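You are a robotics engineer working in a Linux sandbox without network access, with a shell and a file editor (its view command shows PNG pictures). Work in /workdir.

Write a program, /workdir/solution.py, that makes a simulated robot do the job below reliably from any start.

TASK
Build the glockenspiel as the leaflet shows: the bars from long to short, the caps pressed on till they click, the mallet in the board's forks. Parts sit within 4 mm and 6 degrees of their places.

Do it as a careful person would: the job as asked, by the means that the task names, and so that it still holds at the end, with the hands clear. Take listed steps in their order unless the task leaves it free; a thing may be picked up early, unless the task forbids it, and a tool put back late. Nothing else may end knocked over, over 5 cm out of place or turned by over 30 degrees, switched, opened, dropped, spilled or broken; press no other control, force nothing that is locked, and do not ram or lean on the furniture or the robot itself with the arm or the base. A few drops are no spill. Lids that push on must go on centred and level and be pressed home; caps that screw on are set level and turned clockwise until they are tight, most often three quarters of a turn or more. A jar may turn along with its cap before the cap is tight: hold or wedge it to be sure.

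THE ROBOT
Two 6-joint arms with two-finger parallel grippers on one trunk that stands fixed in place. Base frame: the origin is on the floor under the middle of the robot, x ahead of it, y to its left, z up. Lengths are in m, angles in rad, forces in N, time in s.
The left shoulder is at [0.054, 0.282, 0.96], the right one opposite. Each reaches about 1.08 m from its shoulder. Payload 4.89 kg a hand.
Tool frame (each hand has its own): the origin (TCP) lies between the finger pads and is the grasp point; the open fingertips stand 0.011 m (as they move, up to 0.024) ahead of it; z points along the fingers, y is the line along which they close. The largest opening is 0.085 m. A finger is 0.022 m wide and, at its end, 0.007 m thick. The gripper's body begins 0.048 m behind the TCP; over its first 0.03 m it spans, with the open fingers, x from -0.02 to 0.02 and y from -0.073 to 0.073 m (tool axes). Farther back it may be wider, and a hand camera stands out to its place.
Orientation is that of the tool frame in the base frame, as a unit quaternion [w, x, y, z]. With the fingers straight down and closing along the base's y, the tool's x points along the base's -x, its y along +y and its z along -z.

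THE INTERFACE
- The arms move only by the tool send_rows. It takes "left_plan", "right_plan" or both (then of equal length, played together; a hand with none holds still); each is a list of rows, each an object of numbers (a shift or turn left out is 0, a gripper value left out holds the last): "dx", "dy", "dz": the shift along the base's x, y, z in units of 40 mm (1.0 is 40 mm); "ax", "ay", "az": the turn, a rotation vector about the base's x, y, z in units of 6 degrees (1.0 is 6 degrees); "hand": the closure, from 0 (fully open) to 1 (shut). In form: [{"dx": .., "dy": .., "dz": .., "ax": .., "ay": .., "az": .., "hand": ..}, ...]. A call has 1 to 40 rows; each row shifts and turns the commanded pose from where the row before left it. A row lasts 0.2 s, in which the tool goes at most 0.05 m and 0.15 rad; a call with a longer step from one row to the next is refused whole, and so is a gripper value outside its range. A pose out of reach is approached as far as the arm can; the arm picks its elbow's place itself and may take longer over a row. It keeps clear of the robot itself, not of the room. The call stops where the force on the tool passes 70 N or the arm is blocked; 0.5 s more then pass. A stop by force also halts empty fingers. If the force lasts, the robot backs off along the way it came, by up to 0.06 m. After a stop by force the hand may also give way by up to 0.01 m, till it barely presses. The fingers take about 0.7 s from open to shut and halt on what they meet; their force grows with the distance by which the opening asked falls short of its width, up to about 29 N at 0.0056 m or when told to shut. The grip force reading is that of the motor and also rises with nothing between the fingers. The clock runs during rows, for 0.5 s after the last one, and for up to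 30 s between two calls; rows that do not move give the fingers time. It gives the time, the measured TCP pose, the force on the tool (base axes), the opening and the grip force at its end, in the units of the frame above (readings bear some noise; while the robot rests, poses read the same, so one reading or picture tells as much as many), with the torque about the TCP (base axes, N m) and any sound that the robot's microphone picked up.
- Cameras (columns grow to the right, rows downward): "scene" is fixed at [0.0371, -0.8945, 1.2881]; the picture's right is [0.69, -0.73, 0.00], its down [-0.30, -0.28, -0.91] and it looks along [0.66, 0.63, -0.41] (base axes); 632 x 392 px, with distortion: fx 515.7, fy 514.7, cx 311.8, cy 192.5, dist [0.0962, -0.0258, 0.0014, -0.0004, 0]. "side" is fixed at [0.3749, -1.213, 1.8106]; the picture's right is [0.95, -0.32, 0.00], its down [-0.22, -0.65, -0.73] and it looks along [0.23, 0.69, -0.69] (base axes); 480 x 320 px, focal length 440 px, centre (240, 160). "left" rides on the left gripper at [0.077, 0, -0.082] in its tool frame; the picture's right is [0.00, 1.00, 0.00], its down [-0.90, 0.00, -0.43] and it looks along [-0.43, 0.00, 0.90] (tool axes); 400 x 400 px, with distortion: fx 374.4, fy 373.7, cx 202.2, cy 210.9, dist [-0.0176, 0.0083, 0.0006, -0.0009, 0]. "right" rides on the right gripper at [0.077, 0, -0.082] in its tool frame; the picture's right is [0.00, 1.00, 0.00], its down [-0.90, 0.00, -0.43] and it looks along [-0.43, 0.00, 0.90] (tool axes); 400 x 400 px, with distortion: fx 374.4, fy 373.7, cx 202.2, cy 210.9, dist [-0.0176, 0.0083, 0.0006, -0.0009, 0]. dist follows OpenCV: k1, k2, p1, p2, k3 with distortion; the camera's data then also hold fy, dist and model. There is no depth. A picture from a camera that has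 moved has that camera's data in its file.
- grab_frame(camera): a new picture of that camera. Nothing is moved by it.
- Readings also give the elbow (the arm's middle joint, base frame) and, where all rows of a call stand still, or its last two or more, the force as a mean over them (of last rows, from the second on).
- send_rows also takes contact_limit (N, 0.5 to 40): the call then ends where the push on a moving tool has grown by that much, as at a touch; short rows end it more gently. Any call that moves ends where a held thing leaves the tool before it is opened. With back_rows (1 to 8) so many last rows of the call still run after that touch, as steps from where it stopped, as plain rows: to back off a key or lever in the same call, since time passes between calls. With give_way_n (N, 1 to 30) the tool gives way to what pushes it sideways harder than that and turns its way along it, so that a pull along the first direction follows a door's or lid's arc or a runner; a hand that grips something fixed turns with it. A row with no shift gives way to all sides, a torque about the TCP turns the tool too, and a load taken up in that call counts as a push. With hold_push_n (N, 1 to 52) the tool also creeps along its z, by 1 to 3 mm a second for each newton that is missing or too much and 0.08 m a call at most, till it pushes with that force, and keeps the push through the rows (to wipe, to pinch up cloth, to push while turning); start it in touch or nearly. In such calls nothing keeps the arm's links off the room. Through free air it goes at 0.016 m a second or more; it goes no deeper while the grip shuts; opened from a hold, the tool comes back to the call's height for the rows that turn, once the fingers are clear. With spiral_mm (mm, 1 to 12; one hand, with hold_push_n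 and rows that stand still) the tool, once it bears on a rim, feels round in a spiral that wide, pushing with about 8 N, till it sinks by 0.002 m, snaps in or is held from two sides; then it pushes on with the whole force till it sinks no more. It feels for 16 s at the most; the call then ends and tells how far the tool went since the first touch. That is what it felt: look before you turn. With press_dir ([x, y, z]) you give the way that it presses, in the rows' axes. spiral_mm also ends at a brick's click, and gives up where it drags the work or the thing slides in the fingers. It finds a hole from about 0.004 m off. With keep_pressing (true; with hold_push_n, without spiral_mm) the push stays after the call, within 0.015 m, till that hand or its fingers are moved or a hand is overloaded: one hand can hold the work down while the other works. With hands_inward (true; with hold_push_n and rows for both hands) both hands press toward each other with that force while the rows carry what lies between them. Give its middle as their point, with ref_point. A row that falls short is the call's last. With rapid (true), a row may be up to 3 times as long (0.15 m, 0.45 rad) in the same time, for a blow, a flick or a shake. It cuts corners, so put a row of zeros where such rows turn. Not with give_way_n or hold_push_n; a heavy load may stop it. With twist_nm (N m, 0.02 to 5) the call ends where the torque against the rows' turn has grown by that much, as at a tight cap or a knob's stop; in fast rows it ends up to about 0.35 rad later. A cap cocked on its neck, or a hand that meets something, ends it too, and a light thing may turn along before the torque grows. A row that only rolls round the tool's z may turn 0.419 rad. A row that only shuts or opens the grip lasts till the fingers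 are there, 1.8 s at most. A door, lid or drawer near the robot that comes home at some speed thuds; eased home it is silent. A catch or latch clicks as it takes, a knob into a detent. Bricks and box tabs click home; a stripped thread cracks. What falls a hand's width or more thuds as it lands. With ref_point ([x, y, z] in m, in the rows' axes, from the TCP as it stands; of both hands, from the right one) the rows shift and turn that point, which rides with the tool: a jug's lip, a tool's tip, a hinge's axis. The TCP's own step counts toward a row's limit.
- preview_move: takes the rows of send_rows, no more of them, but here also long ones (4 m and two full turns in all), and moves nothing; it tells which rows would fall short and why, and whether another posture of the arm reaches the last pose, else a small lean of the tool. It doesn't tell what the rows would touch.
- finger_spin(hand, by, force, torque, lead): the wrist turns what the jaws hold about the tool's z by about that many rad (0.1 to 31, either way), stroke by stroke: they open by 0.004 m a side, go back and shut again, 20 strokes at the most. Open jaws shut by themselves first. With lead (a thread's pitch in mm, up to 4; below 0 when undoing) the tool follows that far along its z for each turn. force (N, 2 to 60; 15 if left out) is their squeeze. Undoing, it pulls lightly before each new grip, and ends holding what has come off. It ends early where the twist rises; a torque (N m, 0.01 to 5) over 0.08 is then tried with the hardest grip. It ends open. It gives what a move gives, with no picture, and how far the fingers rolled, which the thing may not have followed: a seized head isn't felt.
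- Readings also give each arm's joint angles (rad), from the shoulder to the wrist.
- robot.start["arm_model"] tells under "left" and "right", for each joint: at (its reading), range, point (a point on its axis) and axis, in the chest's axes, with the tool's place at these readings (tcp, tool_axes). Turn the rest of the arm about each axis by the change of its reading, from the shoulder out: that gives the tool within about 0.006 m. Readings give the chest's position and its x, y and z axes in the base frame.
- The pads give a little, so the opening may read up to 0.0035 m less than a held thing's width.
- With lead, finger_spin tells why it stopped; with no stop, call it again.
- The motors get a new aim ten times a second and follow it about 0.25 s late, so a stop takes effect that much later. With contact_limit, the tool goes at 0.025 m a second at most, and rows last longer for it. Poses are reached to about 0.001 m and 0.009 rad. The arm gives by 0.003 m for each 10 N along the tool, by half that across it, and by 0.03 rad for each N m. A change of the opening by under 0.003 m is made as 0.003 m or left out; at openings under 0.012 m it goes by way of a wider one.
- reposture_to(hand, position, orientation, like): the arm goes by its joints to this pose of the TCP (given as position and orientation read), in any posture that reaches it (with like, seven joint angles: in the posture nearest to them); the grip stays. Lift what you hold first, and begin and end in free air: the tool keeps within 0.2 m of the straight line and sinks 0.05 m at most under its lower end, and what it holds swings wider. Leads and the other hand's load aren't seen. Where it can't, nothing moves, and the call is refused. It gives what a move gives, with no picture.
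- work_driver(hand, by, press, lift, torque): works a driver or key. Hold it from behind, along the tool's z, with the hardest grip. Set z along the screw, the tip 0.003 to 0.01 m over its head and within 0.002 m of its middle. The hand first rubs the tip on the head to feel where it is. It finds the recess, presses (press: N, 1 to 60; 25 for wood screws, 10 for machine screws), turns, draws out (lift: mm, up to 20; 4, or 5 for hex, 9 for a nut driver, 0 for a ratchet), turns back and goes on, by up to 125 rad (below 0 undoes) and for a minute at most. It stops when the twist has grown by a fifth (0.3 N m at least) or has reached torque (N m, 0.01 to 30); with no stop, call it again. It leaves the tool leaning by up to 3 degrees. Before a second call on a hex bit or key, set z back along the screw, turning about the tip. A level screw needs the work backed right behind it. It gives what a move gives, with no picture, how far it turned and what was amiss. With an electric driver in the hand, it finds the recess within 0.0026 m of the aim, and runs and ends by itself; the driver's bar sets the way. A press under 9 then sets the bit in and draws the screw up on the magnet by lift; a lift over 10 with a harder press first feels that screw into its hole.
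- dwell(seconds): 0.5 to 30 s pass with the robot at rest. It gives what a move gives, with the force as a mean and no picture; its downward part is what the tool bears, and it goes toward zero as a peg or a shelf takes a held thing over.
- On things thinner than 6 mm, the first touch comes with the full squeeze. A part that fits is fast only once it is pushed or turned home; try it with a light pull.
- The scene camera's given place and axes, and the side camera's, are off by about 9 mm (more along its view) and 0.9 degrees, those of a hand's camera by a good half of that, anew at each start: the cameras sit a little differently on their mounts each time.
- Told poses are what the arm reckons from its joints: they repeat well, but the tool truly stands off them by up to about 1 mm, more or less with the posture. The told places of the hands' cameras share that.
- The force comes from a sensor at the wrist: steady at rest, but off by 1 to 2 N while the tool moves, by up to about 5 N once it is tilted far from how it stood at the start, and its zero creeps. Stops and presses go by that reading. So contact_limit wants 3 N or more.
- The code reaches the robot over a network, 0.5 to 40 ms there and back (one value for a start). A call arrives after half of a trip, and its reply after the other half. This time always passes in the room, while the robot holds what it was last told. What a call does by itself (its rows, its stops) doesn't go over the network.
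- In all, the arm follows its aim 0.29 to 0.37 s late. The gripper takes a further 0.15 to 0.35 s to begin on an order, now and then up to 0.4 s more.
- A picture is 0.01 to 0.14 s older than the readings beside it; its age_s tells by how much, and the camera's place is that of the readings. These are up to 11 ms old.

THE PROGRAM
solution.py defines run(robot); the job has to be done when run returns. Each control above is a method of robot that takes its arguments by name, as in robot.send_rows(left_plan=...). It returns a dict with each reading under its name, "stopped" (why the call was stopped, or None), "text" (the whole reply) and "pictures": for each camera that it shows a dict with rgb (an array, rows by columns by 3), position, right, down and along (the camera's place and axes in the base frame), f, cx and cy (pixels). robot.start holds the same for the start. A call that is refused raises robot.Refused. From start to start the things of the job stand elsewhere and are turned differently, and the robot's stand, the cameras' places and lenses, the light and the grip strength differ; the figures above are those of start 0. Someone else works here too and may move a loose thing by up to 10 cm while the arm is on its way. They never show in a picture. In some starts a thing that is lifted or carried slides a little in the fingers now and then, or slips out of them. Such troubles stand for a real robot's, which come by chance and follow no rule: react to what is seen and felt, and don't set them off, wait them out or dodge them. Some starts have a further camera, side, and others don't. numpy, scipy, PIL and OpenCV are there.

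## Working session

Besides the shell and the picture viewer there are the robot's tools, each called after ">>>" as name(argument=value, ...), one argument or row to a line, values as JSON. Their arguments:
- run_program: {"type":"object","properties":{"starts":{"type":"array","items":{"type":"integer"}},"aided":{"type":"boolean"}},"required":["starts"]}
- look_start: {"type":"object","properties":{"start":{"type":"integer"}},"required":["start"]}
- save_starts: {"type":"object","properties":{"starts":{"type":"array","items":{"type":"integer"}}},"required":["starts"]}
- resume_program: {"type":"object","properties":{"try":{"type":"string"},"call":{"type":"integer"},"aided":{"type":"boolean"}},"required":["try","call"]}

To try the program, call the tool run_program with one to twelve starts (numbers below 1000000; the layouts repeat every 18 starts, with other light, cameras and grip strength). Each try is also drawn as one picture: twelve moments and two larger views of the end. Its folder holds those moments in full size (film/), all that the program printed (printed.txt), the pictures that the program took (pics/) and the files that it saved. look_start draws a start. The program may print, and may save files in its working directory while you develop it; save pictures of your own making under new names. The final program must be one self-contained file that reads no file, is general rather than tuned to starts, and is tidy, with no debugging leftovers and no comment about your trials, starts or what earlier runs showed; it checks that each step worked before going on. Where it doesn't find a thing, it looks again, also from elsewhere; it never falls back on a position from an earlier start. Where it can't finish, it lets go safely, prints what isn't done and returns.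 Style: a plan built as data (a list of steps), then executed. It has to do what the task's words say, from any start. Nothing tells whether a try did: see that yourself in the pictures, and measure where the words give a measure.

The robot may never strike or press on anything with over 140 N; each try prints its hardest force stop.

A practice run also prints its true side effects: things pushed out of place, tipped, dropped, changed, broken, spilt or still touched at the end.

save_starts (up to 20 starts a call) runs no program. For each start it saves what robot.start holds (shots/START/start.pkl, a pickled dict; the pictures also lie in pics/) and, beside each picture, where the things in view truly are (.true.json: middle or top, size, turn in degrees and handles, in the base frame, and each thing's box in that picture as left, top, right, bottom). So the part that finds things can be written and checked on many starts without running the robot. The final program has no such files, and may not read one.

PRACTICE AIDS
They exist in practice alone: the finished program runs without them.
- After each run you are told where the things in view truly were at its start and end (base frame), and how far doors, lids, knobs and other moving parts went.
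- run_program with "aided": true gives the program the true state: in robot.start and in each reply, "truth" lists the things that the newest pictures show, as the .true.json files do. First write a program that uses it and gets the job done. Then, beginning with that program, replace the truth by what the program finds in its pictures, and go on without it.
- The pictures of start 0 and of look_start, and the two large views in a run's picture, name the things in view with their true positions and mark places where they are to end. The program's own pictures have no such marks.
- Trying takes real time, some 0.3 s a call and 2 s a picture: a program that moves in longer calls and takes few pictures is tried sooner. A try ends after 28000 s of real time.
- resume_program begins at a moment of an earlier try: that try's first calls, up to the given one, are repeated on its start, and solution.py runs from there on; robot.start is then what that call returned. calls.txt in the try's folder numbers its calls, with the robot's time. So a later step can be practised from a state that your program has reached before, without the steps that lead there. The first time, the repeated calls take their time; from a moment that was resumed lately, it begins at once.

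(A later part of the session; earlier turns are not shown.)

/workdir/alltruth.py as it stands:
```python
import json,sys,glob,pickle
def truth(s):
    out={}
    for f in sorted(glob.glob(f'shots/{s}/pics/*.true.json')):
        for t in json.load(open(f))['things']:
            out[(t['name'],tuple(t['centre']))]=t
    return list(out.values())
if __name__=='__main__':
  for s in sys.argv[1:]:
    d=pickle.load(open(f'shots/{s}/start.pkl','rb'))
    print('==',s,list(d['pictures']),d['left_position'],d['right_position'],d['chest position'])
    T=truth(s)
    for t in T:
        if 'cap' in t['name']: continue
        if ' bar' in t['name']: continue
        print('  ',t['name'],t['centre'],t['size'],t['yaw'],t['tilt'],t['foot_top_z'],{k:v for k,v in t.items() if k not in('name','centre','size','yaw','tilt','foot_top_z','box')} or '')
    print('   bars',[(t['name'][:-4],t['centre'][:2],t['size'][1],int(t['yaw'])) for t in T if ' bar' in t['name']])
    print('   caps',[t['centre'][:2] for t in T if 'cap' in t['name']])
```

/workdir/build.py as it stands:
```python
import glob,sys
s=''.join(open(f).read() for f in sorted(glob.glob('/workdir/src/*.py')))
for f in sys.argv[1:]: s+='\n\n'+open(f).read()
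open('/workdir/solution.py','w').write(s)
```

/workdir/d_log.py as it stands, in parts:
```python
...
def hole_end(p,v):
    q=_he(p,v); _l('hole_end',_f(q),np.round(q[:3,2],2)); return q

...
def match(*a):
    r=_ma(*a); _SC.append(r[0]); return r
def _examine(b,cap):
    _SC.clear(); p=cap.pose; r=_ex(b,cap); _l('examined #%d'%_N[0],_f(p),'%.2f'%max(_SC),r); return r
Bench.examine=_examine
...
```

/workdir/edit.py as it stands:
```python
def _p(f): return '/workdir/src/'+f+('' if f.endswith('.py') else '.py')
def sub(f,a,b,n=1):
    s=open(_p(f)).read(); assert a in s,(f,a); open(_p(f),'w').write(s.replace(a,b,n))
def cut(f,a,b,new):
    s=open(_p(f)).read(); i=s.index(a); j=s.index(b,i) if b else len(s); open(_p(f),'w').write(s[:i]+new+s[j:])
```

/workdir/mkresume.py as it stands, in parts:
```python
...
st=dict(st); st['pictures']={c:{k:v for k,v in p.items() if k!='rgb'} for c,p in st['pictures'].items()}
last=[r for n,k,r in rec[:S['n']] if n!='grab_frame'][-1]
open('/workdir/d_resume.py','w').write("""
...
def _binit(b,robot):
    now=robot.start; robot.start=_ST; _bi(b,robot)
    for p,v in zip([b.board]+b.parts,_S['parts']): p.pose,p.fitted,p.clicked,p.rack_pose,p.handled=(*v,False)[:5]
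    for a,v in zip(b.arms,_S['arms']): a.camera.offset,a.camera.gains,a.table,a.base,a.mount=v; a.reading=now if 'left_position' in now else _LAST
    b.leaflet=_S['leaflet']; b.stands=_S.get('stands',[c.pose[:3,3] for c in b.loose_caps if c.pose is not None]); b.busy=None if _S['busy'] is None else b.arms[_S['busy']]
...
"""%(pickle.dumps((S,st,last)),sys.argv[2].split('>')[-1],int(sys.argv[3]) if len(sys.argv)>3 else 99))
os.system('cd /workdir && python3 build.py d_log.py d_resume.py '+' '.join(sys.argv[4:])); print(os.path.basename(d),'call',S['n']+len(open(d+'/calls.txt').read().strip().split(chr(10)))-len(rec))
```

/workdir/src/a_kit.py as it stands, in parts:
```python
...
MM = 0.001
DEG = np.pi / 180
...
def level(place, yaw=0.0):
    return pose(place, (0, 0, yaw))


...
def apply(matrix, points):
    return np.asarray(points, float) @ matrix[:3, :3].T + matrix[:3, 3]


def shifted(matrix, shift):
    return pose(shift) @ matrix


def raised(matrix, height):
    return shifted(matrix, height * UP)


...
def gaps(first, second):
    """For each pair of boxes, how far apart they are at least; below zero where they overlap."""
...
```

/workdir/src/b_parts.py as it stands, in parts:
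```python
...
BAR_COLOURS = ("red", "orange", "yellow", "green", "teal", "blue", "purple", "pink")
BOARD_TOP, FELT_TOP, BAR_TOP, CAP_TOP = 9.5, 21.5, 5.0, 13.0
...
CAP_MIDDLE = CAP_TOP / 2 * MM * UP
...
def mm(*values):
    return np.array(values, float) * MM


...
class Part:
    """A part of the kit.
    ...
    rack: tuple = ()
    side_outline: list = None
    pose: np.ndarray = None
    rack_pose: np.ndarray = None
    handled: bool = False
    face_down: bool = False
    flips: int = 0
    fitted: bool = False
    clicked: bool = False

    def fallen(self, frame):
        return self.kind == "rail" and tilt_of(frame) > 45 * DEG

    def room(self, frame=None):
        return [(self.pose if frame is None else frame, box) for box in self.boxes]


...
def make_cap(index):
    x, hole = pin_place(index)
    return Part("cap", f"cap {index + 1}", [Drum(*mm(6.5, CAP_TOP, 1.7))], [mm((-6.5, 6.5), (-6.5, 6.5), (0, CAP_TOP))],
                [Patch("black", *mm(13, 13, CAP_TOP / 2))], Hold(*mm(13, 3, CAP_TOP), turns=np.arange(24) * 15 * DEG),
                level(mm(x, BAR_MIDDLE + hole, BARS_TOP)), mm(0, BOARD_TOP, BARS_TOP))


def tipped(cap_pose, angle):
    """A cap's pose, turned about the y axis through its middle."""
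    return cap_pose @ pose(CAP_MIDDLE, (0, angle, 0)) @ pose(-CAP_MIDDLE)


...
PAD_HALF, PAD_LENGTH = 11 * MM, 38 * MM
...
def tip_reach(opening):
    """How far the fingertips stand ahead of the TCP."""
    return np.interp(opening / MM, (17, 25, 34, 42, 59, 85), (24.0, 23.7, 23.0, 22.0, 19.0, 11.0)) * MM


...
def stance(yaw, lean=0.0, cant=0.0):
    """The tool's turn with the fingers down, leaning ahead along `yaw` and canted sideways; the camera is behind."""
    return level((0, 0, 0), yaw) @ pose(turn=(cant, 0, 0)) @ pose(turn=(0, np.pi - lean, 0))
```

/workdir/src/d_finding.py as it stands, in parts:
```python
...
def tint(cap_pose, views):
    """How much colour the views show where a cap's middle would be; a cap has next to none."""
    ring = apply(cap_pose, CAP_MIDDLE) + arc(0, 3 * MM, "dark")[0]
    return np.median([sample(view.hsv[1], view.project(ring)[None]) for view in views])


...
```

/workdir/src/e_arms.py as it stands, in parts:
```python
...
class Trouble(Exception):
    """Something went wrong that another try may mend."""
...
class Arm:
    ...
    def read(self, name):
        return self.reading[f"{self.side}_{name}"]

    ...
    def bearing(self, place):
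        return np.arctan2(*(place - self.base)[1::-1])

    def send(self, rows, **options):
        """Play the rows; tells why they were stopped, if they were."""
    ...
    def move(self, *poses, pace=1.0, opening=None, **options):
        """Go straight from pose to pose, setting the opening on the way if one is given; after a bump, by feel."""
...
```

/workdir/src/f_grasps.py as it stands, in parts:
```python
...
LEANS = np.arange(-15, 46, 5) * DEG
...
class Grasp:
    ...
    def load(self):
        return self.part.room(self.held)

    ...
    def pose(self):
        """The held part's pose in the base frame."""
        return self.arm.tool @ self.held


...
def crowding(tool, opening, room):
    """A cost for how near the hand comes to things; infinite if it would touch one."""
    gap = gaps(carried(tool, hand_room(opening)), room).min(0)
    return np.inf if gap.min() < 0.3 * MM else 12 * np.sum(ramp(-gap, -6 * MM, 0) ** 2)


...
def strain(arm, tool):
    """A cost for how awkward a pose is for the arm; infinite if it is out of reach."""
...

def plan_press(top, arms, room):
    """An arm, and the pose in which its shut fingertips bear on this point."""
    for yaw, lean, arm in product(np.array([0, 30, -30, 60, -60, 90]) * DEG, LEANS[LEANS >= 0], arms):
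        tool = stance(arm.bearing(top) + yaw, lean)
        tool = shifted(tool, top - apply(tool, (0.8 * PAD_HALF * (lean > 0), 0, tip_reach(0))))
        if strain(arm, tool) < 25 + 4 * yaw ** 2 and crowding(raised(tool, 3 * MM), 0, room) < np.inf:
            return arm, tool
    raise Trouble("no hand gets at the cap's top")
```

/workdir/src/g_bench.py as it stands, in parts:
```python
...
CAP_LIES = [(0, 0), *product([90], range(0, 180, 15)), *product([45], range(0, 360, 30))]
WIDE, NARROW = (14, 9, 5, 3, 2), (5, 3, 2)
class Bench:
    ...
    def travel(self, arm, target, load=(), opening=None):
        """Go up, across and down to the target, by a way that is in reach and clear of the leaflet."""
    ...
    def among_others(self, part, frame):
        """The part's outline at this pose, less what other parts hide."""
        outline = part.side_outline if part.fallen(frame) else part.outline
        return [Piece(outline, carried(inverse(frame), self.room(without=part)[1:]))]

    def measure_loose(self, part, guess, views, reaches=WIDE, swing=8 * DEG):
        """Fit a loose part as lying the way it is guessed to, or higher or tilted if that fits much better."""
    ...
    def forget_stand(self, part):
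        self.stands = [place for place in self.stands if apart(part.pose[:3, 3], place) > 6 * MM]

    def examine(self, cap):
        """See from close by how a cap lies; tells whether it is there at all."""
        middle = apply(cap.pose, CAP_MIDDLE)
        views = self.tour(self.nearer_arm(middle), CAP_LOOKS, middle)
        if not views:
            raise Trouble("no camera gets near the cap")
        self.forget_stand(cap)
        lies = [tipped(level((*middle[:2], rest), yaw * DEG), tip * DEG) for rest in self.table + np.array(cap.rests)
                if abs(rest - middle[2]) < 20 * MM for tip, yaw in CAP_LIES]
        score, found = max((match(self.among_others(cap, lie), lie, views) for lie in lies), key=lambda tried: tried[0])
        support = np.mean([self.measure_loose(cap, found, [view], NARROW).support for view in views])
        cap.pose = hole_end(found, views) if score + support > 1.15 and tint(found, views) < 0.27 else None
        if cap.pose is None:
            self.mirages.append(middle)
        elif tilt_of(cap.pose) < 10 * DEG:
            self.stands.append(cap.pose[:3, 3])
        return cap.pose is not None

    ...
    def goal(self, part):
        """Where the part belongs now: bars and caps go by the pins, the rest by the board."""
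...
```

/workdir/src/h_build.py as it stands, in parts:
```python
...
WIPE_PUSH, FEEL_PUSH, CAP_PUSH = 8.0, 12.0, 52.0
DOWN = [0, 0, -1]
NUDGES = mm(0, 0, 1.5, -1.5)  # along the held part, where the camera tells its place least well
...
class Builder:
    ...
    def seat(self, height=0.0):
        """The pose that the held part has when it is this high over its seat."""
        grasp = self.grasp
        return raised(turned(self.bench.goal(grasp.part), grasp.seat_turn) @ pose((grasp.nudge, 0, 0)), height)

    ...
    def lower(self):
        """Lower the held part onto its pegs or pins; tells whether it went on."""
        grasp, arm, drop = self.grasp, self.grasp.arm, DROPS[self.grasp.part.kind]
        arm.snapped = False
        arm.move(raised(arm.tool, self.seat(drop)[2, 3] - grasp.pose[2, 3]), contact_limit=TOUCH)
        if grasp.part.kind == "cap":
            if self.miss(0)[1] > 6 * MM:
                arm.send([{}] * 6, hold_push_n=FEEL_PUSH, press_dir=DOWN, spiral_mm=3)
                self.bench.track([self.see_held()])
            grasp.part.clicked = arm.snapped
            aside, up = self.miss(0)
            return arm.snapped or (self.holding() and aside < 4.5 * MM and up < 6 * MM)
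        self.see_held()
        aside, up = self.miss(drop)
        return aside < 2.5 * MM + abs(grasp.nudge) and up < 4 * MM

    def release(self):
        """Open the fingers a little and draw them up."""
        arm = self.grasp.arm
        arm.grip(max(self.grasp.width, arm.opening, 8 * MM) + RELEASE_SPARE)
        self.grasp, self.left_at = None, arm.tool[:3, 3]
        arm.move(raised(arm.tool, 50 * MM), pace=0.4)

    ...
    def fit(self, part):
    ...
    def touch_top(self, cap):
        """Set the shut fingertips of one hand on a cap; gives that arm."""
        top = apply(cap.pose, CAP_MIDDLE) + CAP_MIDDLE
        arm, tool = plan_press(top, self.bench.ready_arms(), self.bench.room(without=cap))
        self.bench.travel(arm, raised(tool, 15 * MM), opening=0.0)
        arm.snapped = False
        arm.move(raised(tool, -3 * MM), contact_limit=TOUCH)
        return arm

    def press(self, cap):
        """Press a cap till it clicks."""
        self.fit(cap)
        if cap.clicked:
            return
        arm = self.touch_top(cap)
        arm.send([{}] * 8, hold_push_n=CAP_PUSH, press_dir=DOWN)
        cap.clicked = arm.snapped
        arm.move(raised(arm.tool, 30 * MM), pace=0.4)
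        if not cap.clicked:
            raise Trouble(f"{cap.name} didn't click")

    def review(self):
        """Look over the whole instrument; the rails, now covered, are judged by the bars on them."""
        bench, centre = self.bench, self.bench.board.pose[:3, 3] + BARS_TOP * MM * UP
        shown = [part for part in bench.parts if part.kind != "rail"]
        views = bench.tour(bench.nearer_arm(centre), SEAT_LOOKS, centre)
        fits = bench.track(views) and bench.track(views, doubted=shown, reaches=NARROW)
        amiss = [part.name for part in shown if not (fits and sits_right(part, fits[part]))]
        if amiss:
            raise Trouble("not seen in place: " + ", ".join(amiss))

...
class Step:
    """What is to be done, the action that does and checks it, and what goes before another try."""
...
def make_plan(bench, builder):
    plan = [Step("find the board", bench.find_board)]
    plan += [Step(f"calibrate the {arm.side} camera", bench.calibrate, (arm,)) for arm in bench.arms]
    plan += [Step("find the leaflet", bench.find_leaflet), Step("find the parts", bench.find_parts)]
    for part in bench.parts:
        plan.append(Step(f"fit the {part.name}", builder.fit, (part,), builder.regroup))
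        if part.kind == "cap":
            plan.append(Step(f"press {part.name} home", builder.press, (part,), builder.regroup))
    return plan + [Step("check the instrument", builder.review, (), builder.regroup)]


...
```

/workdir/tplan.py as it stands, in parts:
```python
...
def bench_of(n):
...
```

View /workdir/v/a.png

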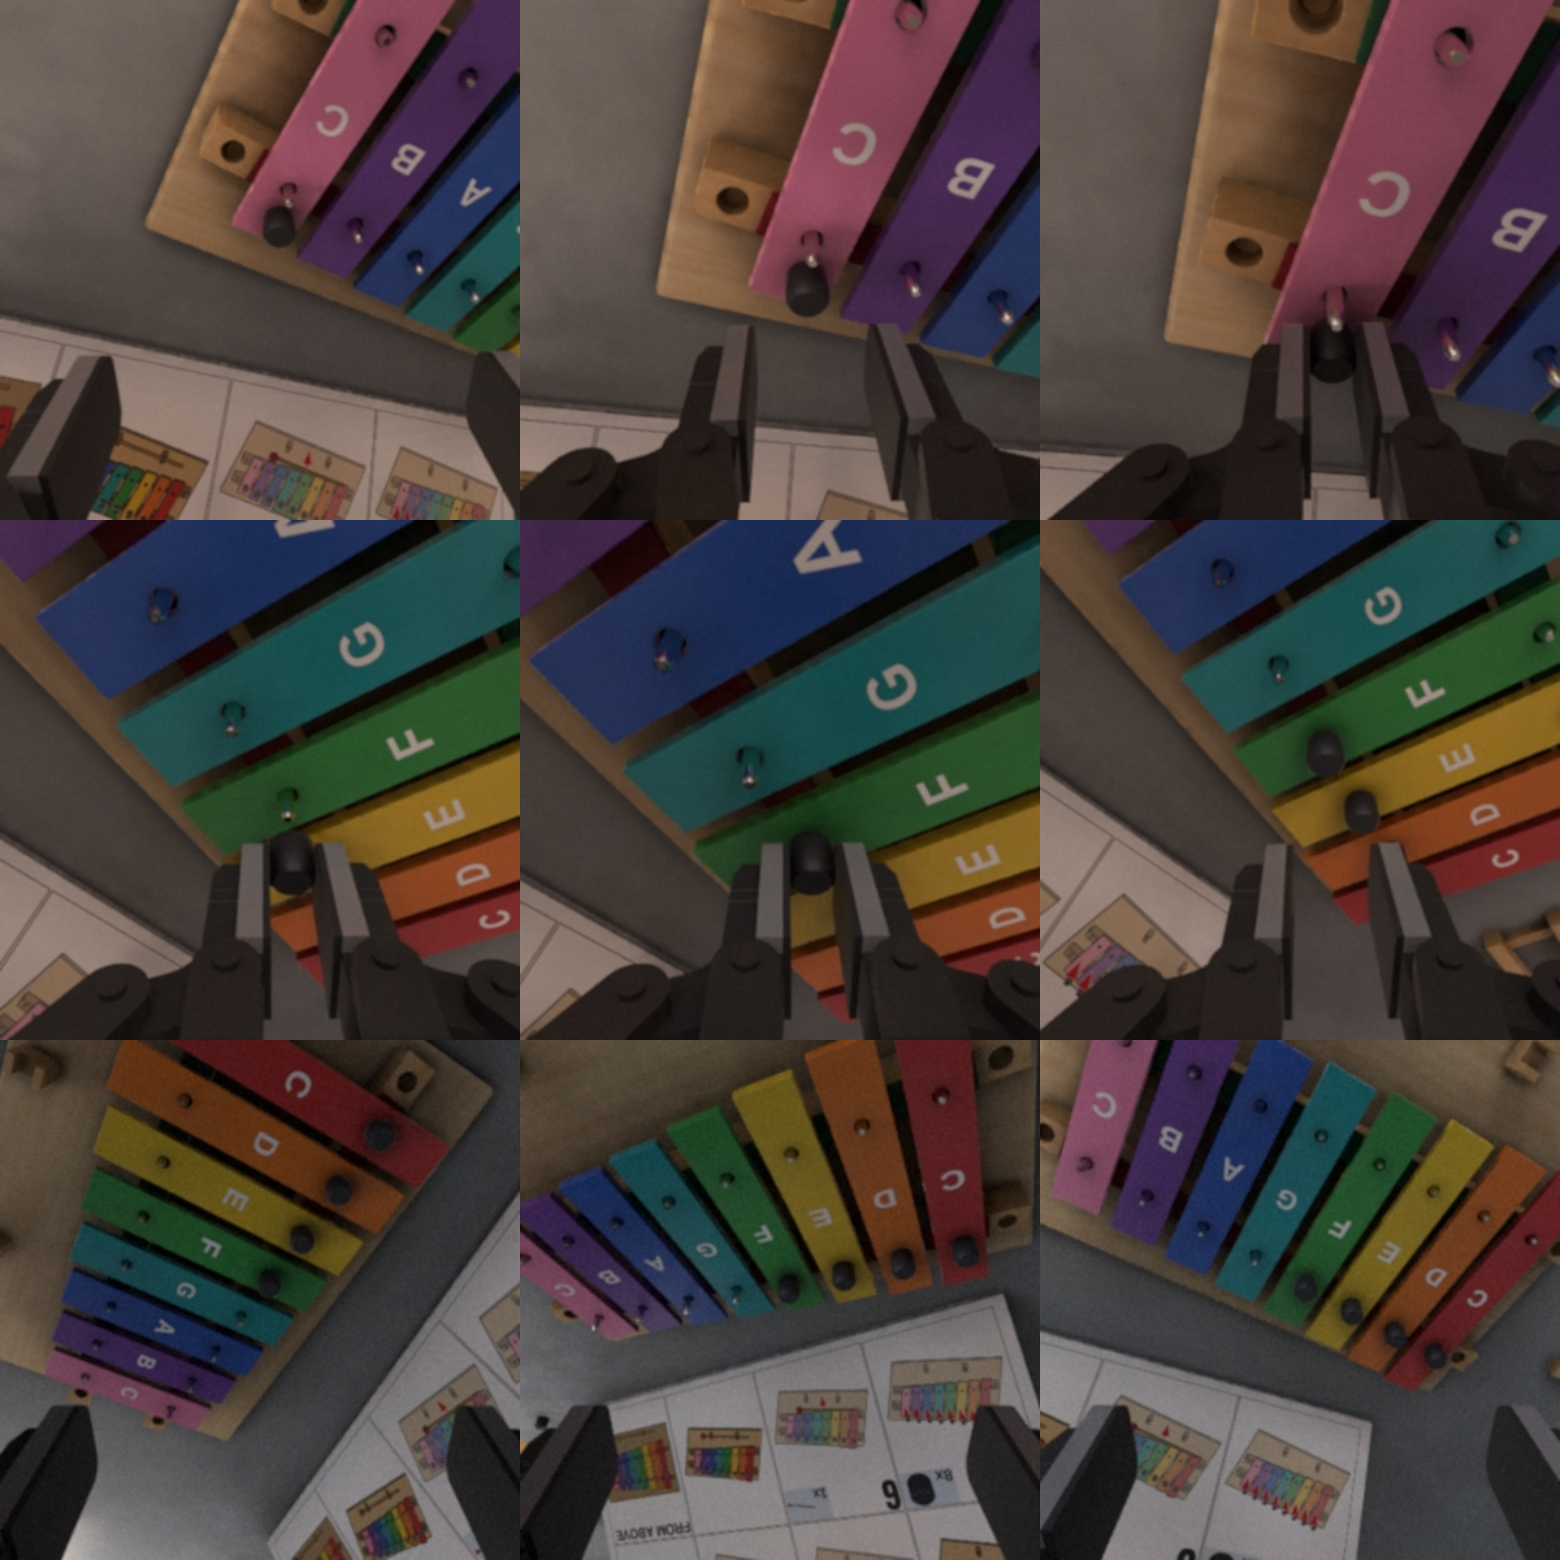

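```bash
cd /workdir && python3 - <<'E'
import pickle
st,rec=pickle.load(open('/workdir/runs/032_start114/rec.pkl','rb'))
print([k for k in [r for n,k,r in rec if n=='grab_frame'][5]])
from edit import *
sub('b_parts','''    clicked: bool = False
''','')
sub('h_build','''        arm.snapped = False
        arm.move(raised(arm.tool, self.seat(drop)''','''        arm.move(raised(arm.tool, self.seat(drop)''')
sub('h_build','''            grasp.part.clicked = arm.snapped
''','')
sub('h_build','''        arm = self.grasp.arm
        for self.grasp.nudge in NUDGES:''','''        for arm in self.bench.arms:
            arm.snapped = False
        arm = self.grasp.arm
        for self.grasp.nudge in NUDGES:''')
sub('h_build','''        arm.snapped = False
        arm.move(raised(tool, -3 * MM)''','''        arm.move(raised(tool, -3 * MM)''')
cut('h_build','''        """Press a cap till it clicks."""''','    def review(self)','''        """Press a cap home. It has to have clicked by then, since it was taken."""
        self.fit(cap)
        arm = self.touch_top(cap)
        arm.send([{}] * 8, hold_push_n=CAP_PUSH, press_dir=DOWN)
        arm.move(raised(arm.tool, 40 * MM), pace=0.5)
        if not any(arm.snapped for arm in self.bench.arms):
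            raise Trouble(f"the {cap.name} didn't click")

''')
sub('b_parts','''Part("cap", f"cap {index + 1}",''','''Part("cap", f"{BAR_COLOURS[index]} bar's cap",''')
sub('h_build','''f"press {part.name} home"''','''f"press the {part.name} home"''')
cut('f_grasps','def plan_press','','''def plan_press(top, arms, room):
    """An arm, and the pose in which its shut fingertips bear on this point: if need be, with their rim."""
    leans = sorted(LEANS, key=lambda lean: (lean < 0, abs(lean)))
    for aside, yaw, lean, arm in product(mm(0, -6, 6), np.array([0, 30, -30, 60, -60, 90, -90]) * DEG, leans, arms):
        tool = stance(arm.bearing(top) + yaw, lean)
        tool = shifted(tool, top - apply(tool, (0.8 * PAD_HALF * np.sign(lean), aside, tip_reach(0))))
        if strain(arm, tool) < 25 + 4 * yaw ** 2 and crowding(raised(tool, 3 * MM), 0, room) < np.inf:
            return arm, tool
    raise Trouble("no hand gets at the cap's top")
''')
E
cat > t54.py <<'E'
# all places on the board where a cap may come to stand: can it be taken, or touched?
from tplan import *
import time
for n in (4,0,9):
    b=bench_of(n)
    for p in b.rails+b.bars+b.caps[:3]: p.pose,p.fitted=b.goal(p),True
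    cap=b.caps[3]; room=b.room(without=cap); print(n)
    for y in np.arange(106,-107,-8):
        row=''
        for x in np.arange(-148,149,8):
            P=b.board.pose@level(mm(x,y,BOARD_TOP)); cap.pose=P
            if gaps(cap.room(raised(P,2e-4)),room).min()<0: row+='#'; continue
            under=gaps([(P,mm((-1,1),(-1,1),(1,60)))],room).min()<0
            if under: row+='u'; continue
            try: plan_press(apply(P,CAP_MIDDLE)+CAP_MIDDLE,b.arms,room); row+='.'
            except Trouble: row+='X'
        print(row)
E
timeout 550 python3 t54.py
```

```text
['stopped', 'text', 'taken', 'pictures']
4
......................................
...uuuuX..............................
...uuuuuuuuuuuuXXXX...................
...uuuuuuuuuuuuuuuuuuuuXXXX...........
###########uuuuuuuuuuuuuuuuuuuuuuuu...
############################uuuuuuu...
######################################
######################################
...uuuuuuuuuuuuu######################
...uuuuuuuuuuuuuuuuuuuuuuuuuuuuuu#####
...uuuuuuuuuuuuuuuuuuuuuuuuuuuuuuuu...
...uuuuuuuuuuuuuuuuuuuuuuuuuuuuuuuu...
...uuuuuuuuuuuuuuuuuuuuuuuuuuuuuuuu...
...uuuuuuuuuuuuuuuuuuuuuuuuuuuuuuu####
...uuuuuuuuuuuuu######################
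######################################
######################################
#############################uuuuuu...
############uuuuuuuuuuuuuuuuuuuuuuu...
...uuuuuuuuuuuuuuuuuuuuuuuuXXXX.......
...uuuuuuuuuuuuXXXX...................
...uuuuXXXX...........................
......................................
......................................
...........###..........###...........
...........###..........###...........
...........###..........###...........
0
......................................
...uuuuXXXX...........................
..XuuuuuuuuuuuuXXXX...................
..XuuuuuuuuuuuuuuuuuuuuXXXXX..........
###########uuuuuuuuuuuuuuuuuuuuuuuu...
############################uuuuuuu...
######################################
######################################
...uuuuuuuuuuuuu######################
...uuuuuuuuuuuuuuuuuuuuuuuuuuuuuu#####
...uuuuuuuuuuuuuuuuuuuuuuuuuuuuuuuu...
...uuuuuuuuuuuuuuuuuuuuuuuuuuuuuuuu...
...uuuuuuuuuuuuuuuuuuuuuuuuuuuuuuuu...
...uuuuuuuuuuuuuuuuuuuuuuuuuuuuuuu####
...uuuuuuuuuuuuu######################
######################################
######################################
#############################uuuuuu...
############uuuuuuuuuuuuuuuuuuuuuuu...
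...uuuuuuuuuuuuuuuuuuuuuuuu...........
...uuuuuuuuuuuuXXXX...................
...uuuuXXX............................
......................................
......................................
...........###..........###...........
...........###..........###...........
...........###..........###...........
9
....XX................................
...uuuuXXXXXXX........................
..XuuuuuuuuuuuuXXXX...................
..XuuuuuuuuuuuuuuuuuuuuXXXXX..........
###########uuuuuuuuuuuuuuuuuuuuuuuu...
############################uuuuuuu...
######################################
######################################
XXXuuuuuuuuuuuuu######################
XXXuuuuuuuuuuuuuuuuuuuuuuuuuuuuuu#####
XXXuuuuuuuuuuuuuuuuuuuuuuuuuuuuuuuu...
XXXuuuuuuuuuuuuuuuuuuuuuuuuuuuuuuuu...
XXXuuuuuuuuuuuuuuuuuuuuuuuuuuuuuuuu...
XXXuuuuuuuuuuuuuuuuuuuuuuuuuuuuuuu####
XXXuuuuuuuuuuuuu######################
######################################
######################################
#############################uuuuuu...
############uuuuuuuuuuuuuuuuuuuuuuu...
..Xuuuuuuuuuuuuuuuuuuuuuuuu...........
..XuuuuuuuuuuuuXXXXX..................
..XuuuuXXXXXXX........................
......................................
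......................................
...........###..........###...........
...........###..........###...........
...........###..........###...........
```

```bash
cd /workdir && sed -i 's/product(mm(0, -6, 6), np.array/product(mm(0, -6, 6, -10, 10), np.array/' src/f_grasps.py && sed -n '/STEP find the parts/,/STEP fit the red bar/p' runs/032_start111/log.txt | grep "fit candidates cap\|TROUBLE\|STEP\|examined\|hole_end\|turning\|plan" | cut -c1-150 | tail -32; grep "examined" runs/032_start111/log.txt | head -30
```

```text
  fit candidates cap 8 [139] (754.3 350.2 719.1|y0.0 t0.0) d (-0.97 0.84 -0.00|0.00 -0.00 0.00) sup 0.58 n10
  fit candidates cap 8 [139] (713.5 295.3 719.1|y-0.0 t0.0) d (-1.34 1.40 -0.00|-0.00 -0.00 -0.00) sup 0.66 n14
examined #157 (713.5 295.3 719.1|y-0.0 t0.0) 0.60 False
  fit candidates cap 8 [139] (715.5 390.4 719.1|y-0.0 t0.0) d (-0.84 -1.01 -0.00|-0.00 -0.00 -0.01) sup 0.61 n15
  fit candidates cap 8 [139] (754.3 350.2 719.1|y0.0 t0.0) d (-0.97 0.84 -0.00|0.00 -0.00 0.00) sup 0.58 n10
examined #163 (715.5 390.4 719.1|y-0.0 t0.0) 0.59 False
  fit candidates cap 8 [139] (754.3 350.2 719.1|y0.0 t0.0) d (-0.97 0.84 -0.00|0.00 -0.00 0.00) sup 0.58 n10
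examined #169 (757.1 390.0 719.1|y-0.0 t0.0) 0.63 False
  fit candidates cap 8 [139] (754.3 350.2 719.1|y0.0 t0.0) d (-0.97 0.84 -0.00|0.00 -0.00 0.00) sup 0.58 n10
examined #175 (754.3 350.2 719.1|y0.0 t0.0) 0.60 False
  fit candidates cap 8 [178] (1208.2 -485.5 720.0|y0.0 t0.0) d (2.38 1.71 0.01|-0.00 0.00 0.00) sup 0.68 n18
  fit candidates cap 8 [178] (1141.5 -496.1 720.0|y-0.0 t0.0) d (0.15 0.05 0.00|-0.00 0.00 -0.00) sup 0.61 n16
TROUBLE #178 no camera gets near the cap
STEP fit the red rail after #178
plan red rail (829.3 -194.8 720.2|y-2.3 t0.0) right lean 25 cant -0 x -66 open 32 turns 0 180 0.1s
STEP fit the green rail after #214
plan green rail (829.4 -279.7 720.1|y176.7 t0.0) right lean 10 cant -0 x -3 open 32 turns 180 180 0.1s
TROUBLE #224 it slipped out of the fingers
  fit candidates cap 1 [257, 247] (632.5 -232.1 720.0|y0.0 t0.0) d (1.27 -0.50 -0.00|-0.00 0.00 0.00) sup 1.00 n26
  fit candidates cap 1 [255, 257] (717.0 -360.5 720.0|y0.0 t0.0) d (1.79 0.03 -0.01|-0.00 -0.00 0.01) sup 1.00 n52
  fit candidates cap 1 [255, 257] (679.8 -343.3 720.0|y0.0 t0.0) d (0.62 -0.74 -0.01|0.00 0.00 0.02) sup 1.00 n52
  fit candidates cap 1 [255, 251, 257] (818.6 -323.1 720.0|y0.0 t0.0) d (1.40 -1.52 -0.00|0.00 -0.00 0.00) sup 1.00 n52
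  fit candidates cap 1 [255, 253, 251] (826.2 -364.0 720.0|y0.0 t0.0) d (0.02 -0.47 -0.00|0.00 -0.00 0.00) sup 1.00 n26
  fit candidates cap 1 [255, 253, 257] (806.9 -446.8 720.0|y-0.0 t0.0) d (-1.28 0.76 -0.02|-0.00 -0.00 -0.00) sup 1.00 n52
  fit candidates cap 1 [253, 251, 255] (933.8 -394.5 720.0|y0.0 t0.0) d (2.64 -0.96 -0.02|-0.00 -0.00 0.00) sup 1.00 n78
  fit candidates cap 1 [242, 244] (756.1 408.4 720.0|y0.0 t0.0) d (-1.11 0.96 0.00|-0.00 -0.00 0.00) sup 0.61 n25
  fit candidates cap 1 [240, 238, 242] (957.7 395.9 720.0|y0.0 t0.0) d (-0.47 0.46 -0.00|-0.00 0.00 0.00) sup 0.57 n25
  fit candidates cap 1 [242, 244] (716.3 445.8 720.0|y0.0 t0.0) d (-1.88 -0.63 -0.00|0.00 -0.00 0.00) sup 0.73 n13
  fit candidates cap 1 [234, 236, 244] (765.0 90.3 720.0|y-0.0 t0.0) d (-1.23 0.84 -0.01|-0.00 0.00 -0.00) sup 0.58 n40
  fit candidates cap 1 [238, 240, 244] (972.6 286.5 720.0|y-0.0 t0.0) d (-0.63 2.07 0.00|-0.00 0.00 -0.00) sup 0.61 n32
plan green rail (856.7 -8.6 737.9|y87.6 t3.6) left lean 10 cant -0 x -3 open 32 turns 180 0 0.2s
STEP fit the red bar after #276
examined #64 (647.7 -484.5 720.0|y-0.0 t0.0) 0.46 False
examined #70 (676.1 -264.5 720.0|y0.0 t0.0) 0.51 False
examined #78 (811.6 -176.6 720.0|y-0.0 t0.0) 0.46 False
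examined #84 (948.6 -185.3 720.0|y0.0 t0.0) 0.58 False
examined #90 (749.2 -174.1 720.0|y-0.0 t0.0) 0.49 False
examined #96 (780.4 -175.6 720.0|y-0.0 t0.0) 0.48 False
examined #102 (909.8 -182.4 720.0|y-0.0 t0.0) 0.48 False
examined #108 (844.9 -178.3 720.0|y0.0 t0.0) 0.47 False
examined #116 (752.4 -19.6 720.0|y-0.0 t0.0) 0.49 False
examined #125 (753.4 299.5 719.1|y0.0 t0.0) 0.61 False
examined #131 (765.1 91.4 719.1|y-0.0 t0.0) 0.52 False
examined #137 (941.3 264.1 719.1|y-0.0 t0.0) 0.54 False
examined #145 (927.5 427.9 719.1|y-0.0 t0.0) 0.68 False
examined #151 (751.4 332.9 719.1|y-0.0 t0.0) 0.57 False
examined #157 (713.5 295.3 719.1|y-0.0 t0.0) 0.60 False
examined #163 (715.5 390.4 719.1|y-0.0 t0.0) 0.59 False
examined #169 (757.1 390.0 719.1|y-0.0 t0.0) 0.63 False
examined #175 (754.3 350.2 719.1|y0.0 t0.0) 0.60 False
examined #466 (891.1 -121.4 756.0|y-0.0 t0.0) 0.42 False
examined #475 (935.4 248.5 719.1|y0.0 t0.0) 0.63 False
examined #481 (940.4 226.8 719.1|y-0.0 t0.0) 0.59 False
examined #489 (766.0 88.6 719.1|y-0.0 t0.0) 0.54 False
examined #495 (753.2 -18.8 719.1|y0.0 t0.0) 0.49 False
examined #501 (597.6 -7.3 719.1|y0.0 t0.0) 0.51 False
examined #507 (924.3 3.5 755.1|y-0.0 t0.0) 0.46 False
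examined #515 (944.7 250.0 719.1|y0.0 t0.0) 0.54 False
examined #527 (914.5 404.8 719.1|y-0.0 t0.0) 0.58 False
examined #533 (924.4 427.8 719.1|y0.0 t0.0) 0.61 False
examined #539 (910.7 426.7 719.1|y0.0 t0.0) 0.58 False
examined #548 (596.4 -179.8 720.0|y0.0 t0.0) 0.41 False
```

```bash
cd /workdir && grep "examined.*True\|plan cap\|TROUBLE" runs/032_start111/log.txt | cut -c1-100; grep "examined" runs/026_start111/log.txt | head -5;  sed -n '/STEP find the parts/,/examined #70/p' runs/032_start111/log.txt | grep "fit candidates cap\|examined" | cut -c1-150 | head -24
```

```text
TROUBLE #178 no camera gets near the cap
TROUBLE #224 it slipped out of the fingers
plan cap 1 (818.6 -323.1 720.0|y0.0 t0.0) right lean 40 cant -0 x -8 open 29 turns 345 135 0.2s
TROUBLE #429 it slipped out of the fingers
examined #640 (1002.1 -241.0 720.0|y-0.0 t0.0) 0.72 True
plan cap 8 (1002.7 -241.2 720.0|y0.0 t0.0) right lean 20 cant -0 x -5 open 29 turns 0 105 0.2s
plan cap 2 (1002.7 -241.2 720.0|y0.0 t0.0) right lean 35 cant -0 x -7 open 29 turns 0 135 0.3s
TROUBLE #656 it slipped out of the fingers
examined #697 (949.3 60.6 756.0|y-0.0 t0.0) 0.92 True
plan cap 8 (949.4 59.5 756.0|y0.0 t0.0) left lean 30 cant -0 x -6 open 22 turns 15 60 0.3s
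plan cap 2 (949.4 59.5 756.0|y0.0 t0.0) left lean 25 cant -0 x -5 open 22 turns 15 45 0.2s
plan cap 3 (632.2 -232.0 720.0|y-0.0 t0.0) left lean 20 cant -0 x -5 open 29 turns 315 45 0.1s
TROUBLE #727 it slipped out of the fingers
examined #765 (867.0 -13.3 756.0|y0.0 t0.0) 0.87 True
plan cap 7 (867.4 -13.3 756.0|y0.0 t0.0) right lean 10 cant -0 x -2 open 29 turns 345 120 0.2s
plan cap 3 (867.4 -13.3 756.0|y0.0 t0.0) left lean 20 cant -0 x -5 open 29 turns 300 45 0.2s
plan cap 4 (826.3 -363.8 720.0|y0.0 t0.0) right lean 25 cant -0 x -5 open 29 turns 0 135 0.2s
TROUBLE #796 it slipped out of the fingers
examined #835 (911.1 -66.3 756.0|y-0.0 t0.0) 0.74 True
plan cap 8 (911.6 -66.3 756.0|y0.0 t0.0) left lean 30 cant -0 x -6 open 29 turns 300 60 0.3s
plan cap 4 (911.6 -66.3 756.0|y0.0 t0.0) left lean 30 cant -0 x -6 open 29 turns 300 45 0.2s
plan cap 5 (933.6 -394.7 720.0|y0.0 t0.0) right lean 20 cant -0 x -5 open 29 turns 0 120 0.2s
TROUBLE #868 it slipped out of the fingers
examined #900 (934.0 -183.7 720.0|y-0.0 t0.0) 0.95 True
plan cap 5 (934.4 -183.9 720.0|y0.0 t0.0) right lean 20 cant -0 x -5 open 29 turns 15 120 0.2s
plan cap 5 (934.4 -183.9 720.0|y0.0 t0.0) right lean 20 cant -0 x -5 open 29 turns 15 120 0.2s
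plan cap 6 (717.1 -360.5 720.0|y0.0 t0.0) right lean 15 cant -0 x -4 open 29 turns 0 135 0.2s
plan cap 7 (679.9 -343.2 720.0|y0.0 t0.0) right lean 15 cant -0 x -4 open 29 turns 0 150 0.2s
plan cap 8 (806.9 -446.7 720.0|y0.0 t0.0) right lean 10 cant -0 x -2 open 29 turns 345 135 0.2s
TROUBLE #974 it slipped out of the fingers
examined #1013 (938.8 -200.2 720.0|y0.0 t0.0) 0.91 True
examined #1030 (741.7 -312.7 727.3|y121.1 t1.0) 0.99 True
plan cap 8 (744.2 -312.1 720.0|y0.0 t0.0) right lean 10 cant -0 x -2 open 29 turns 0 135 0.2s
plan cap 8 (744.2 -312.1 720.0|y0.0 t0.0) right lean 10 cant -0 x -2 open 29 turns 0 135 0.2s
examined #68 (780.1 -175.7 719.9|y-0.0 t0.0) 0.46 False
examined #74 (926.4 -183.8 719.9|y0.0 t0.0) 0.52 False
examined #80 (948.1 -185.5 719.9|y0.0 t0.0) 0.57 False
examined #86 (812.8 -177.0 719.9|y0.0 t0.0) 0.49 False
examined #94 (761.1 33.6 719.9|y-0.0 t0.0) 0.36 False
  fit candidates cap 1 [58, 48] (632.4 -231.7 720.0|y-0.0 t0.0) d (-0.91 -0.52 -0.00|-0.00 0.00 -0.00) sup 1.00 n26
  fit candidates cap 1 [56, 58] (679.9 -343.1 720.0|y0.0 t0.0) d (1.53 -0.90 -0.02|-0.00 0.00 0.01) sup 1.00 n52
  fit candidates cap 1 [56, 58] (806.9 -446.6 720.0|y-0.0 t0.0) d (-0.44 0.63 -0.02|-0.00 -0.00 -0.00) sup 1.00 n50
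  fit candidates cap 1 [56, 54, 52] (826.4 -363.8 720.0|y-0.0 t0.0) d (1.04 -0.63 0.00|-0.00 -0.00 -0.00) sup 1.00 n26
  fit candidates cap 1 [56, 58] (717.1 -360.4 720.0|y-0.0 t0.0) d (-0.26 -0.17 -0.01|-0.00 -0.00 -0.00) sup 1.00 n52
  fit candidates cap 1 [54, 52, 56] (933.9 -394.7 720.0|y-0.0 t0.0) d (0.54 -1.46 -0.01|-0.00 -0.00 -0.00) sup 1.00 n78
  fit candidates cap 1 [56, 52, 58] (818.6 -322.9 720.0|y0.0 t0.0) d (2.31 -1.71 -0.00|0.00 -0.00 0.00) sup 1.00 n52
  fit candidates cap 1 [52, 50, 58] (951.4 -184.2 720.0|y-0.0 t0.0) d (0.11 -1.03 -0.01|0.00 0.00 -0.00) sup 0.58 n47
  fit candidates cap 1 [35, 37, 45] (765.4 90.1 720.0|y0.0 t0.0) d (0.07 0.26 -0.01|-0.00 0.00 0.01) sup 0.57 n40
  fit candidates cap 1 [43, 45] (755.2 409.1 720.0|y0.0 t0.0) d (-1.10 1.33 0.00|-0.00 -0.00 0.00) sup 0.64 n24
  fit candidates cap 1 [48, 50, 58] (753.8 -19.8 720.0|y0.0 t0.0) d (0.47 -1.58 -0.00|-0.00 0.00 0.01) sup 0.59 n44
  fit candidates cap 1 [45, 43] (713.5 298.7 720.0|y-0.0 t0.0) d (-0.80 1.87 0.01|-0.00 -0.00 -0.00) sup 0.55 n25
  fit candidates cap 1 [43, 45] (717.1 446.0 720.0|y-0.0 t0.0) d (-0.27 -0.79 -0.00|0.00 0.00 -0.00) sup 0.73 n12
  fit candidates cap 8 [60] (647.7 -484.5 720.0|y-0.0 t0.0) d (-1.63 2.09 -0.00|-0.00 -0.00 -0.00) sup 0.56 n14
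examined #64 (647.7 -484.5 720.0|y-0.0 t0.0) 0.46 False
examined #70 (676.1 -264.5 720.0|y0.0 t0.0) 0.51 False
```

```bash
cd /workdir && python3 - <<'E'
from edit import *
sub('g_bench','''        if not views:
            raise Trouble("no camera gets near the cap")
        self.forget_stand(cap)
''','''        self.forget_stand(cap)
''')
cut('g_bench','''        lies = [tipped(level((*middle[:2], rest)''','''        if cap.pose is None:
            self.mirages''','''        cap.pose = self.lie_of(cap, middle, views) if views else None
''')
sub('g_bench','''    def examine(self, cap):''','''    def lie_of(self, cap, middle, views):
        """The pose of a cap that these close views show near this place; None if they show none."""
        lies = [tipped(level((*middle[:2], rest), yaw * DEG), tip * DEG) for rest in self.table + np.array(cap.rests)
                if abs(rest - middle[2]) < 20 * MM for tip, yaw in CAP_LIES]
        score, found = max((match(self.among_others(cap, lie), lie, views) for lie in lies), key=lambda tried: tried[0])
        support = np.mean([self.measure_loose(cap, found, [view], NARROW).support for view in views])
        return hole_end(found, views) if score + support > 1.15 and tint(found, views) < 0.27 else None

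    def examine(self, cap):''')
s=open('d_log.py').read()
s=s.replace("p.fitted,p.clicked,p.rack_pose","p.fitted,False,p.rack_pose").replace("'%.2f'%max(_SC)","'%.2f'%max(_SC+[0])")
open('d_log.py','w').write(s)
E
sed -n '/def examine/,/def follow_hints/p' src/g_bench.py
cat > d_push.py <<'E'
def _push(s):
    b=s.bench; arm=b.arms[1]; B=b.board.pose
    end=1 if apply(B,mm(155,0,0))[1]<B[1,3] else -1
    p=apply(B,mm(end*172,-60*end,3)); d=-end*B[:3,0]
    tool=stance(arm.bearing(p),0); tool=shifted(tool,p-apply(tool,(0,0,tip_reach(0))))
    b.travel(arm,raised(tool,0.01),opening=0.0); arm.move(tool,contact_limit=5); arm.move(shifted(tool,0.06*d),pace=0.15); arm.move(raised(arm.tool,0.06))
_mp4=make_plan
def make_plan(bench,builder): return [Step('push',_push,(builder,))]+_mp4(bench,builder)
E
python3 mkresume.py 026_start101 "fit the red bar" 2 d_push.py
```

```text
    def examine(self, cap):
        """See from close by how a cap lies; tells whether it is there at all."""
        middle = apply(cap.pose, CAP_MIDDLE)
        views = self.tour(self.nearer_arm(middle), CAP_LOOKS, middle)
        self.forget_stand(cap)
        cap.pose = self.lie_of(cap, middle, views) if views else None
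        if cap.pose is None:
            self.mirages.append(middle)
        elif tilt_of(cap.pose) < 10 * DEG:
            self.stands.append(cap.pose[:3, 3])
        return cap.pose is not None

    def follow_hints(self, part, view, place):
026_start101 call 105
```

>>> resume_program(
  try="026_start101",
  call=105,
)

```text
start 101: the program ran to its end; ended at 951 s after 423 calls; force stops 0; side effects: none; picture: runs/033_start101/film.png
truly, at the start (base frame, m): glockenspiel board middle [0.813, 0.015, 0.735], turned -86.0 degrees; red felted rail middle [0.84, -0.196, 0.739], turned 175.0 degrees; green felted rail middle [0.764, -0.283, 0.736], turned 176.0 degrees; red bar middle [0.674, 0.335, 0.734], turned -91.0 degrees; orange bar middle [0.879, 0.273, 0.734], turned -91.0 degrees; yellow bar middle [0.671, 0.225, 0.734], turned -91.0 degrees; green bar middle [0.881, 0.383, 0.734], turned -91.0 degrees; teal bar middle [0.878, 0.218, 0.734], turned -91.0 degrees; blue bar middle [0.675, 0.39, 0.734], turned -91.0 degrees; purple bar middle [0.88, 0.328, 0.734], turned -91.0 degrees; pink bar middle [0.672, 0.28, 0.734], turned -91.0 degrees; mallet middle [0.623, 0.078, 0.741], turned -94.0 degrees; pin cap middle [0.697, -0.412, 0.726], turned -131.0 degrees; pin cap middle [0.626, -0.155, 0.726], turned 69.0 degrees; pin cap middle [0.877, -0.385, 0.726], turned -3.0 degrees; pin cap middle [0.633, -0.102, 0.726], turned 26.0 degrees
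truly, at the end (base frame, m): glockenspiel board middle [0.82, 0.064, 0.735], turned -91.0 degrees; red felted rail middle [0.876, 0.063, 0.748], turned -94.0 degrees; green felted rail middle [0.8, 0.063, 0.745], turned -87.0 degrees; red bar middle [0.839, 0.143, 0.754], turned -91.0 degrees; orange bar middle [0.883, 0.294, 0.744], turned -124.0 degrees; yellow bar middle [0.671, 0.225, 0.734], turned -91.0 degrees; green bar middle [0.881, 0.403, 0.734], turned -90.0 degrees; teal bar middle [0.882, 0.237, 0.734], turned -90.0 degrees; blue bar middle [0.675, 0.39, 0.734], turned -91.0 degrees; purple bar middle [0.882, 0.347, 0.734], turned -90.0 degrees; pink bar middle [0.672, 0.28, 0.734], turned -91.0 degrees; mallet middle [0.623, 0.078, 0.741], turned -94.0 degrees; pin cap middle [0.697, -0.412, 0.726], turned -131.0 degrees; pin cap middle [0.626, -0.155, 0.726], turned 69.0 degrees; pin cap middle [0.877, -0.385, 0.726], turned -3.0 degrees; pin cap middle [0.633, -0.102, 0.726], turned 26.0 degrees
Trying to fit the red bar: the board isn't where it was.
Trying to fit the orange bar: the orange bar isn't in the hand.
Trying to fit the orange bar: the right arm didn't get through (it fell short).
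Trying to fit the orange bar: the orange bar is nowhere to be seen.
Trying to fit the orange bar: the orange bar is nowhere to be seen.
Not done: fit the orange bar
```

```bash
cd /workdir && grep "_push\|TROUBLE\|STEP\|track\|plan\|seated\|set_down\|Error" runs/033_start101/log.txt | cut -c1-150
```

```text
STEP push after #0
   #2 _push r n1 {'contact_limit': 5} t182 [ 762.6 -159.4  746.2] F [-0.3, 0.0, 0.3] w0.0   
   #3 _push r n10  t185 [ 760.1 -100.5  747.5] F [-1.0, -3.5, -0.6] w0.0   
   #4 _push r n2  t186 [759.7 -99.9 807.9] F [-0.2, 0.1, -0.2] w0.0   
STEP fit the red bar after #4
plan red bar (670.7 334.7 732.0|y178.4 t0.0) left lean 15 cant -0 x -3 open 41 turns 180 0 0.0s
  track 3 [14] (816.3 15.7 719.8|y-87.0 t0.1) d (0.38 4.28 0.53|0.04 0.05 -0.73) sup 0.17
TROUBLE #14 the board isn't where it was
   #16 set_down l n1 {'contact_limit': 5.0} t208 [669.9 334.4 756.1] F [0.6, 0.7, 0.5] w24.8 the force on the tool changed   
  track 3 [22, 20, 30] (817.0 28.2 719.3|y-90.7 t0.1) d (-12.09 5.78 -0.40|-0.13 0.00 -4.42) sup 0.66
plan red bar (670.9 334.2 732.1|y178.3 t0.0) left lean 15 cant -0 x -3 open 41 turns 180 0 0.0s
  track 3 [53] (818.9 30.6 718.6|y-90.8 t0.1) d (-2.35 1.93 -0.76|-0.03 -0.06 -0.11) sup 0.67
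  track 3 [53, 60] (818.7 30.3 718.8|y-90.8 t0.1) d (0.32 -0.26 -0.50|-0.08 -0.01 -0.01) sup 0.64
  track 3 [53, 63] (818.7 30.8 718.7|y-90.9 t0.1) d (-0.50 0.04 -0.58|-0.05 -0.04 -0.07) sup 0.64
  track 3 [53, 67] (818.6 30.9 718.8|y-90.9 t0.1) d (-0.17 -0.08 -0.48|-0.06 -0.03 0.01) sup 0.65
  track 3 [72] (818.5 31.1 718.7|y-90.8 t0.1) d (-0.12 -0.19 -0.59|-0.06 -0.03 0.09) sup 0.68
  track 3 [72, 75] (818.0 31.4 719.1|y-91.0 t0.1) d (-0.35 -0.46 -0.17|-0.08 -0.00 -0.17) sup 0.65
  track 3 [80] (818.4 31.0 718.7|y-90.8 t0.1) d (0.41 0.40 -0.60|-0.05 -0.03 0.17) sup 0.69
  track 3 [80, 86] (817.9 31.3 719.3|y-90.9 t0.1) d (-0.27 -0.50 -0.03|-0.06 0.00 -0.10) sup 0.64
  track 3 [91] (818.4 31.2 718.7|y-90.8 t0.1) d (0.08 0.55 -0.63|-0.04 -0.03 0.13) sup 0.69
  track 3 [91, 93] (818.1 31.4 719.0|y-90.9 t0.1) d (-0.25 -0.39 -0.28|-0.07 -0.01 -0.17) sup 0.65
  track 4 [98] (818.7 30.7 718.7|y-90.8 t0.0) d (0.70 0.69 -0.62|-0.03 -0.03 0.08) sup 0.78
  seated red bar [98] (-1.06 0.63 2.65|-1.21 0.34 0.87) sup 0.98 n186
STEP fit the orange bar after #98
plan orange bar (878.9 292.9 731.8|y0.6 t0.0) left lean 15 cant 12 x -3 open 41 turns 0 0 0.6s
  track 4 [107] (818.5 32.5 718.5|y-90.8 t0.1) d (-1.73 -0.22 -0.77|-0.09 0.01 0.08) sup 0.74
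  track 4 [107, 110] (818.0 35.9 719.1|y-91.2 t0.1) d (-3.47 -0.60 -0.19|-0.11 -0.05 -0.44) sup 0.70
  track 4 [107, 112] (817.6 36.3 719.5|y-91.3 t0.1) d (-0.32 -0.38 0.17|-0.13 -0.01 -0.08) sup 0.66
  track 4 [117] (818.6 35.4 718.5|y-90.7 t0.1) d (0.84 1.02 -0.79|-0.07 0.00 0.56) sup 0.67
  track 4 [117, 120] (818.0 35.2 719.3|y-90.7 t0.2) d (0.21 -0.64 0.01|-0.16 0.05 -0.02) sup 0.65
  track 4 [117, 123] (818.0 35.8 719.2|y-90.8 t0.1) d (-0.60 0.01 -0.11|-0.14 0.02 -0.09) sup 0.67
  track 4 [117, 129] (818.2 36.7 719.1|y-90.8 t0.1) d (-0.89 0.18 -0.26|-0.13 0.02 0.07) sup 0.66
  track 4 [137] (818.5 36.0 718.7|y-90.7 t0.1) d (0.68 0.37 -0.63|-0.05 0.00 0.06) sup 0.66
  track 4 [137, 141] (818.3 37.1 719.0|y-90.9 t0.1) d (-1.09 -0.23 -0.30|-0.09 -0.02 -0.14) sup 0.64
  track 4 [137, 143] (818.2 37.6 719.2|y-90.8 t0.1) d (-0.48 -0.13 -0.11|-0.11 0.04 0.08) sup 0.63
TROUBLE #144 the orange bar isn't in the hand
   #147 set_down l n1 {'contact_limit': 5.0} t374 [879.8 289.9 765.2] F [-0.2, 0.5, 0.5] w4.8 the force on the tool changed   
  track 4 [153, 151, 161] (816.8 31.8 719.5|y-90.7 t0.1) d (5.81 -1.36 -0.20|-0.10 0.01 0.07) sup 0.70
plan orange bar (297.4 443.5 761.3|y73.9 t0.0) right lean 20 cant -0 x -3 open 41 turns 0 0 0.1s
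TROUBLE #233 the right arm didn't get through (it fell short)
  track 4 [238, 236, 246] (817.0 31.3 719.1|y-90.7 t0.0) d (0.50 0.24 -0.52|-0.05 0.00 -0.02) sup 0.71
TROUBLE #327 the orange bar is nowhere to be seen
  track 4 [332, 330, 340] (816.9 31.7 719.5|y-90.7 t0.1) d (-0.43 -0.08 -0.16|-0.11 -0.00 -0.01) sup 0.71
TROUBLE #421 the orange bar is nowhere to be seen
STEP clear the hands after #421
```

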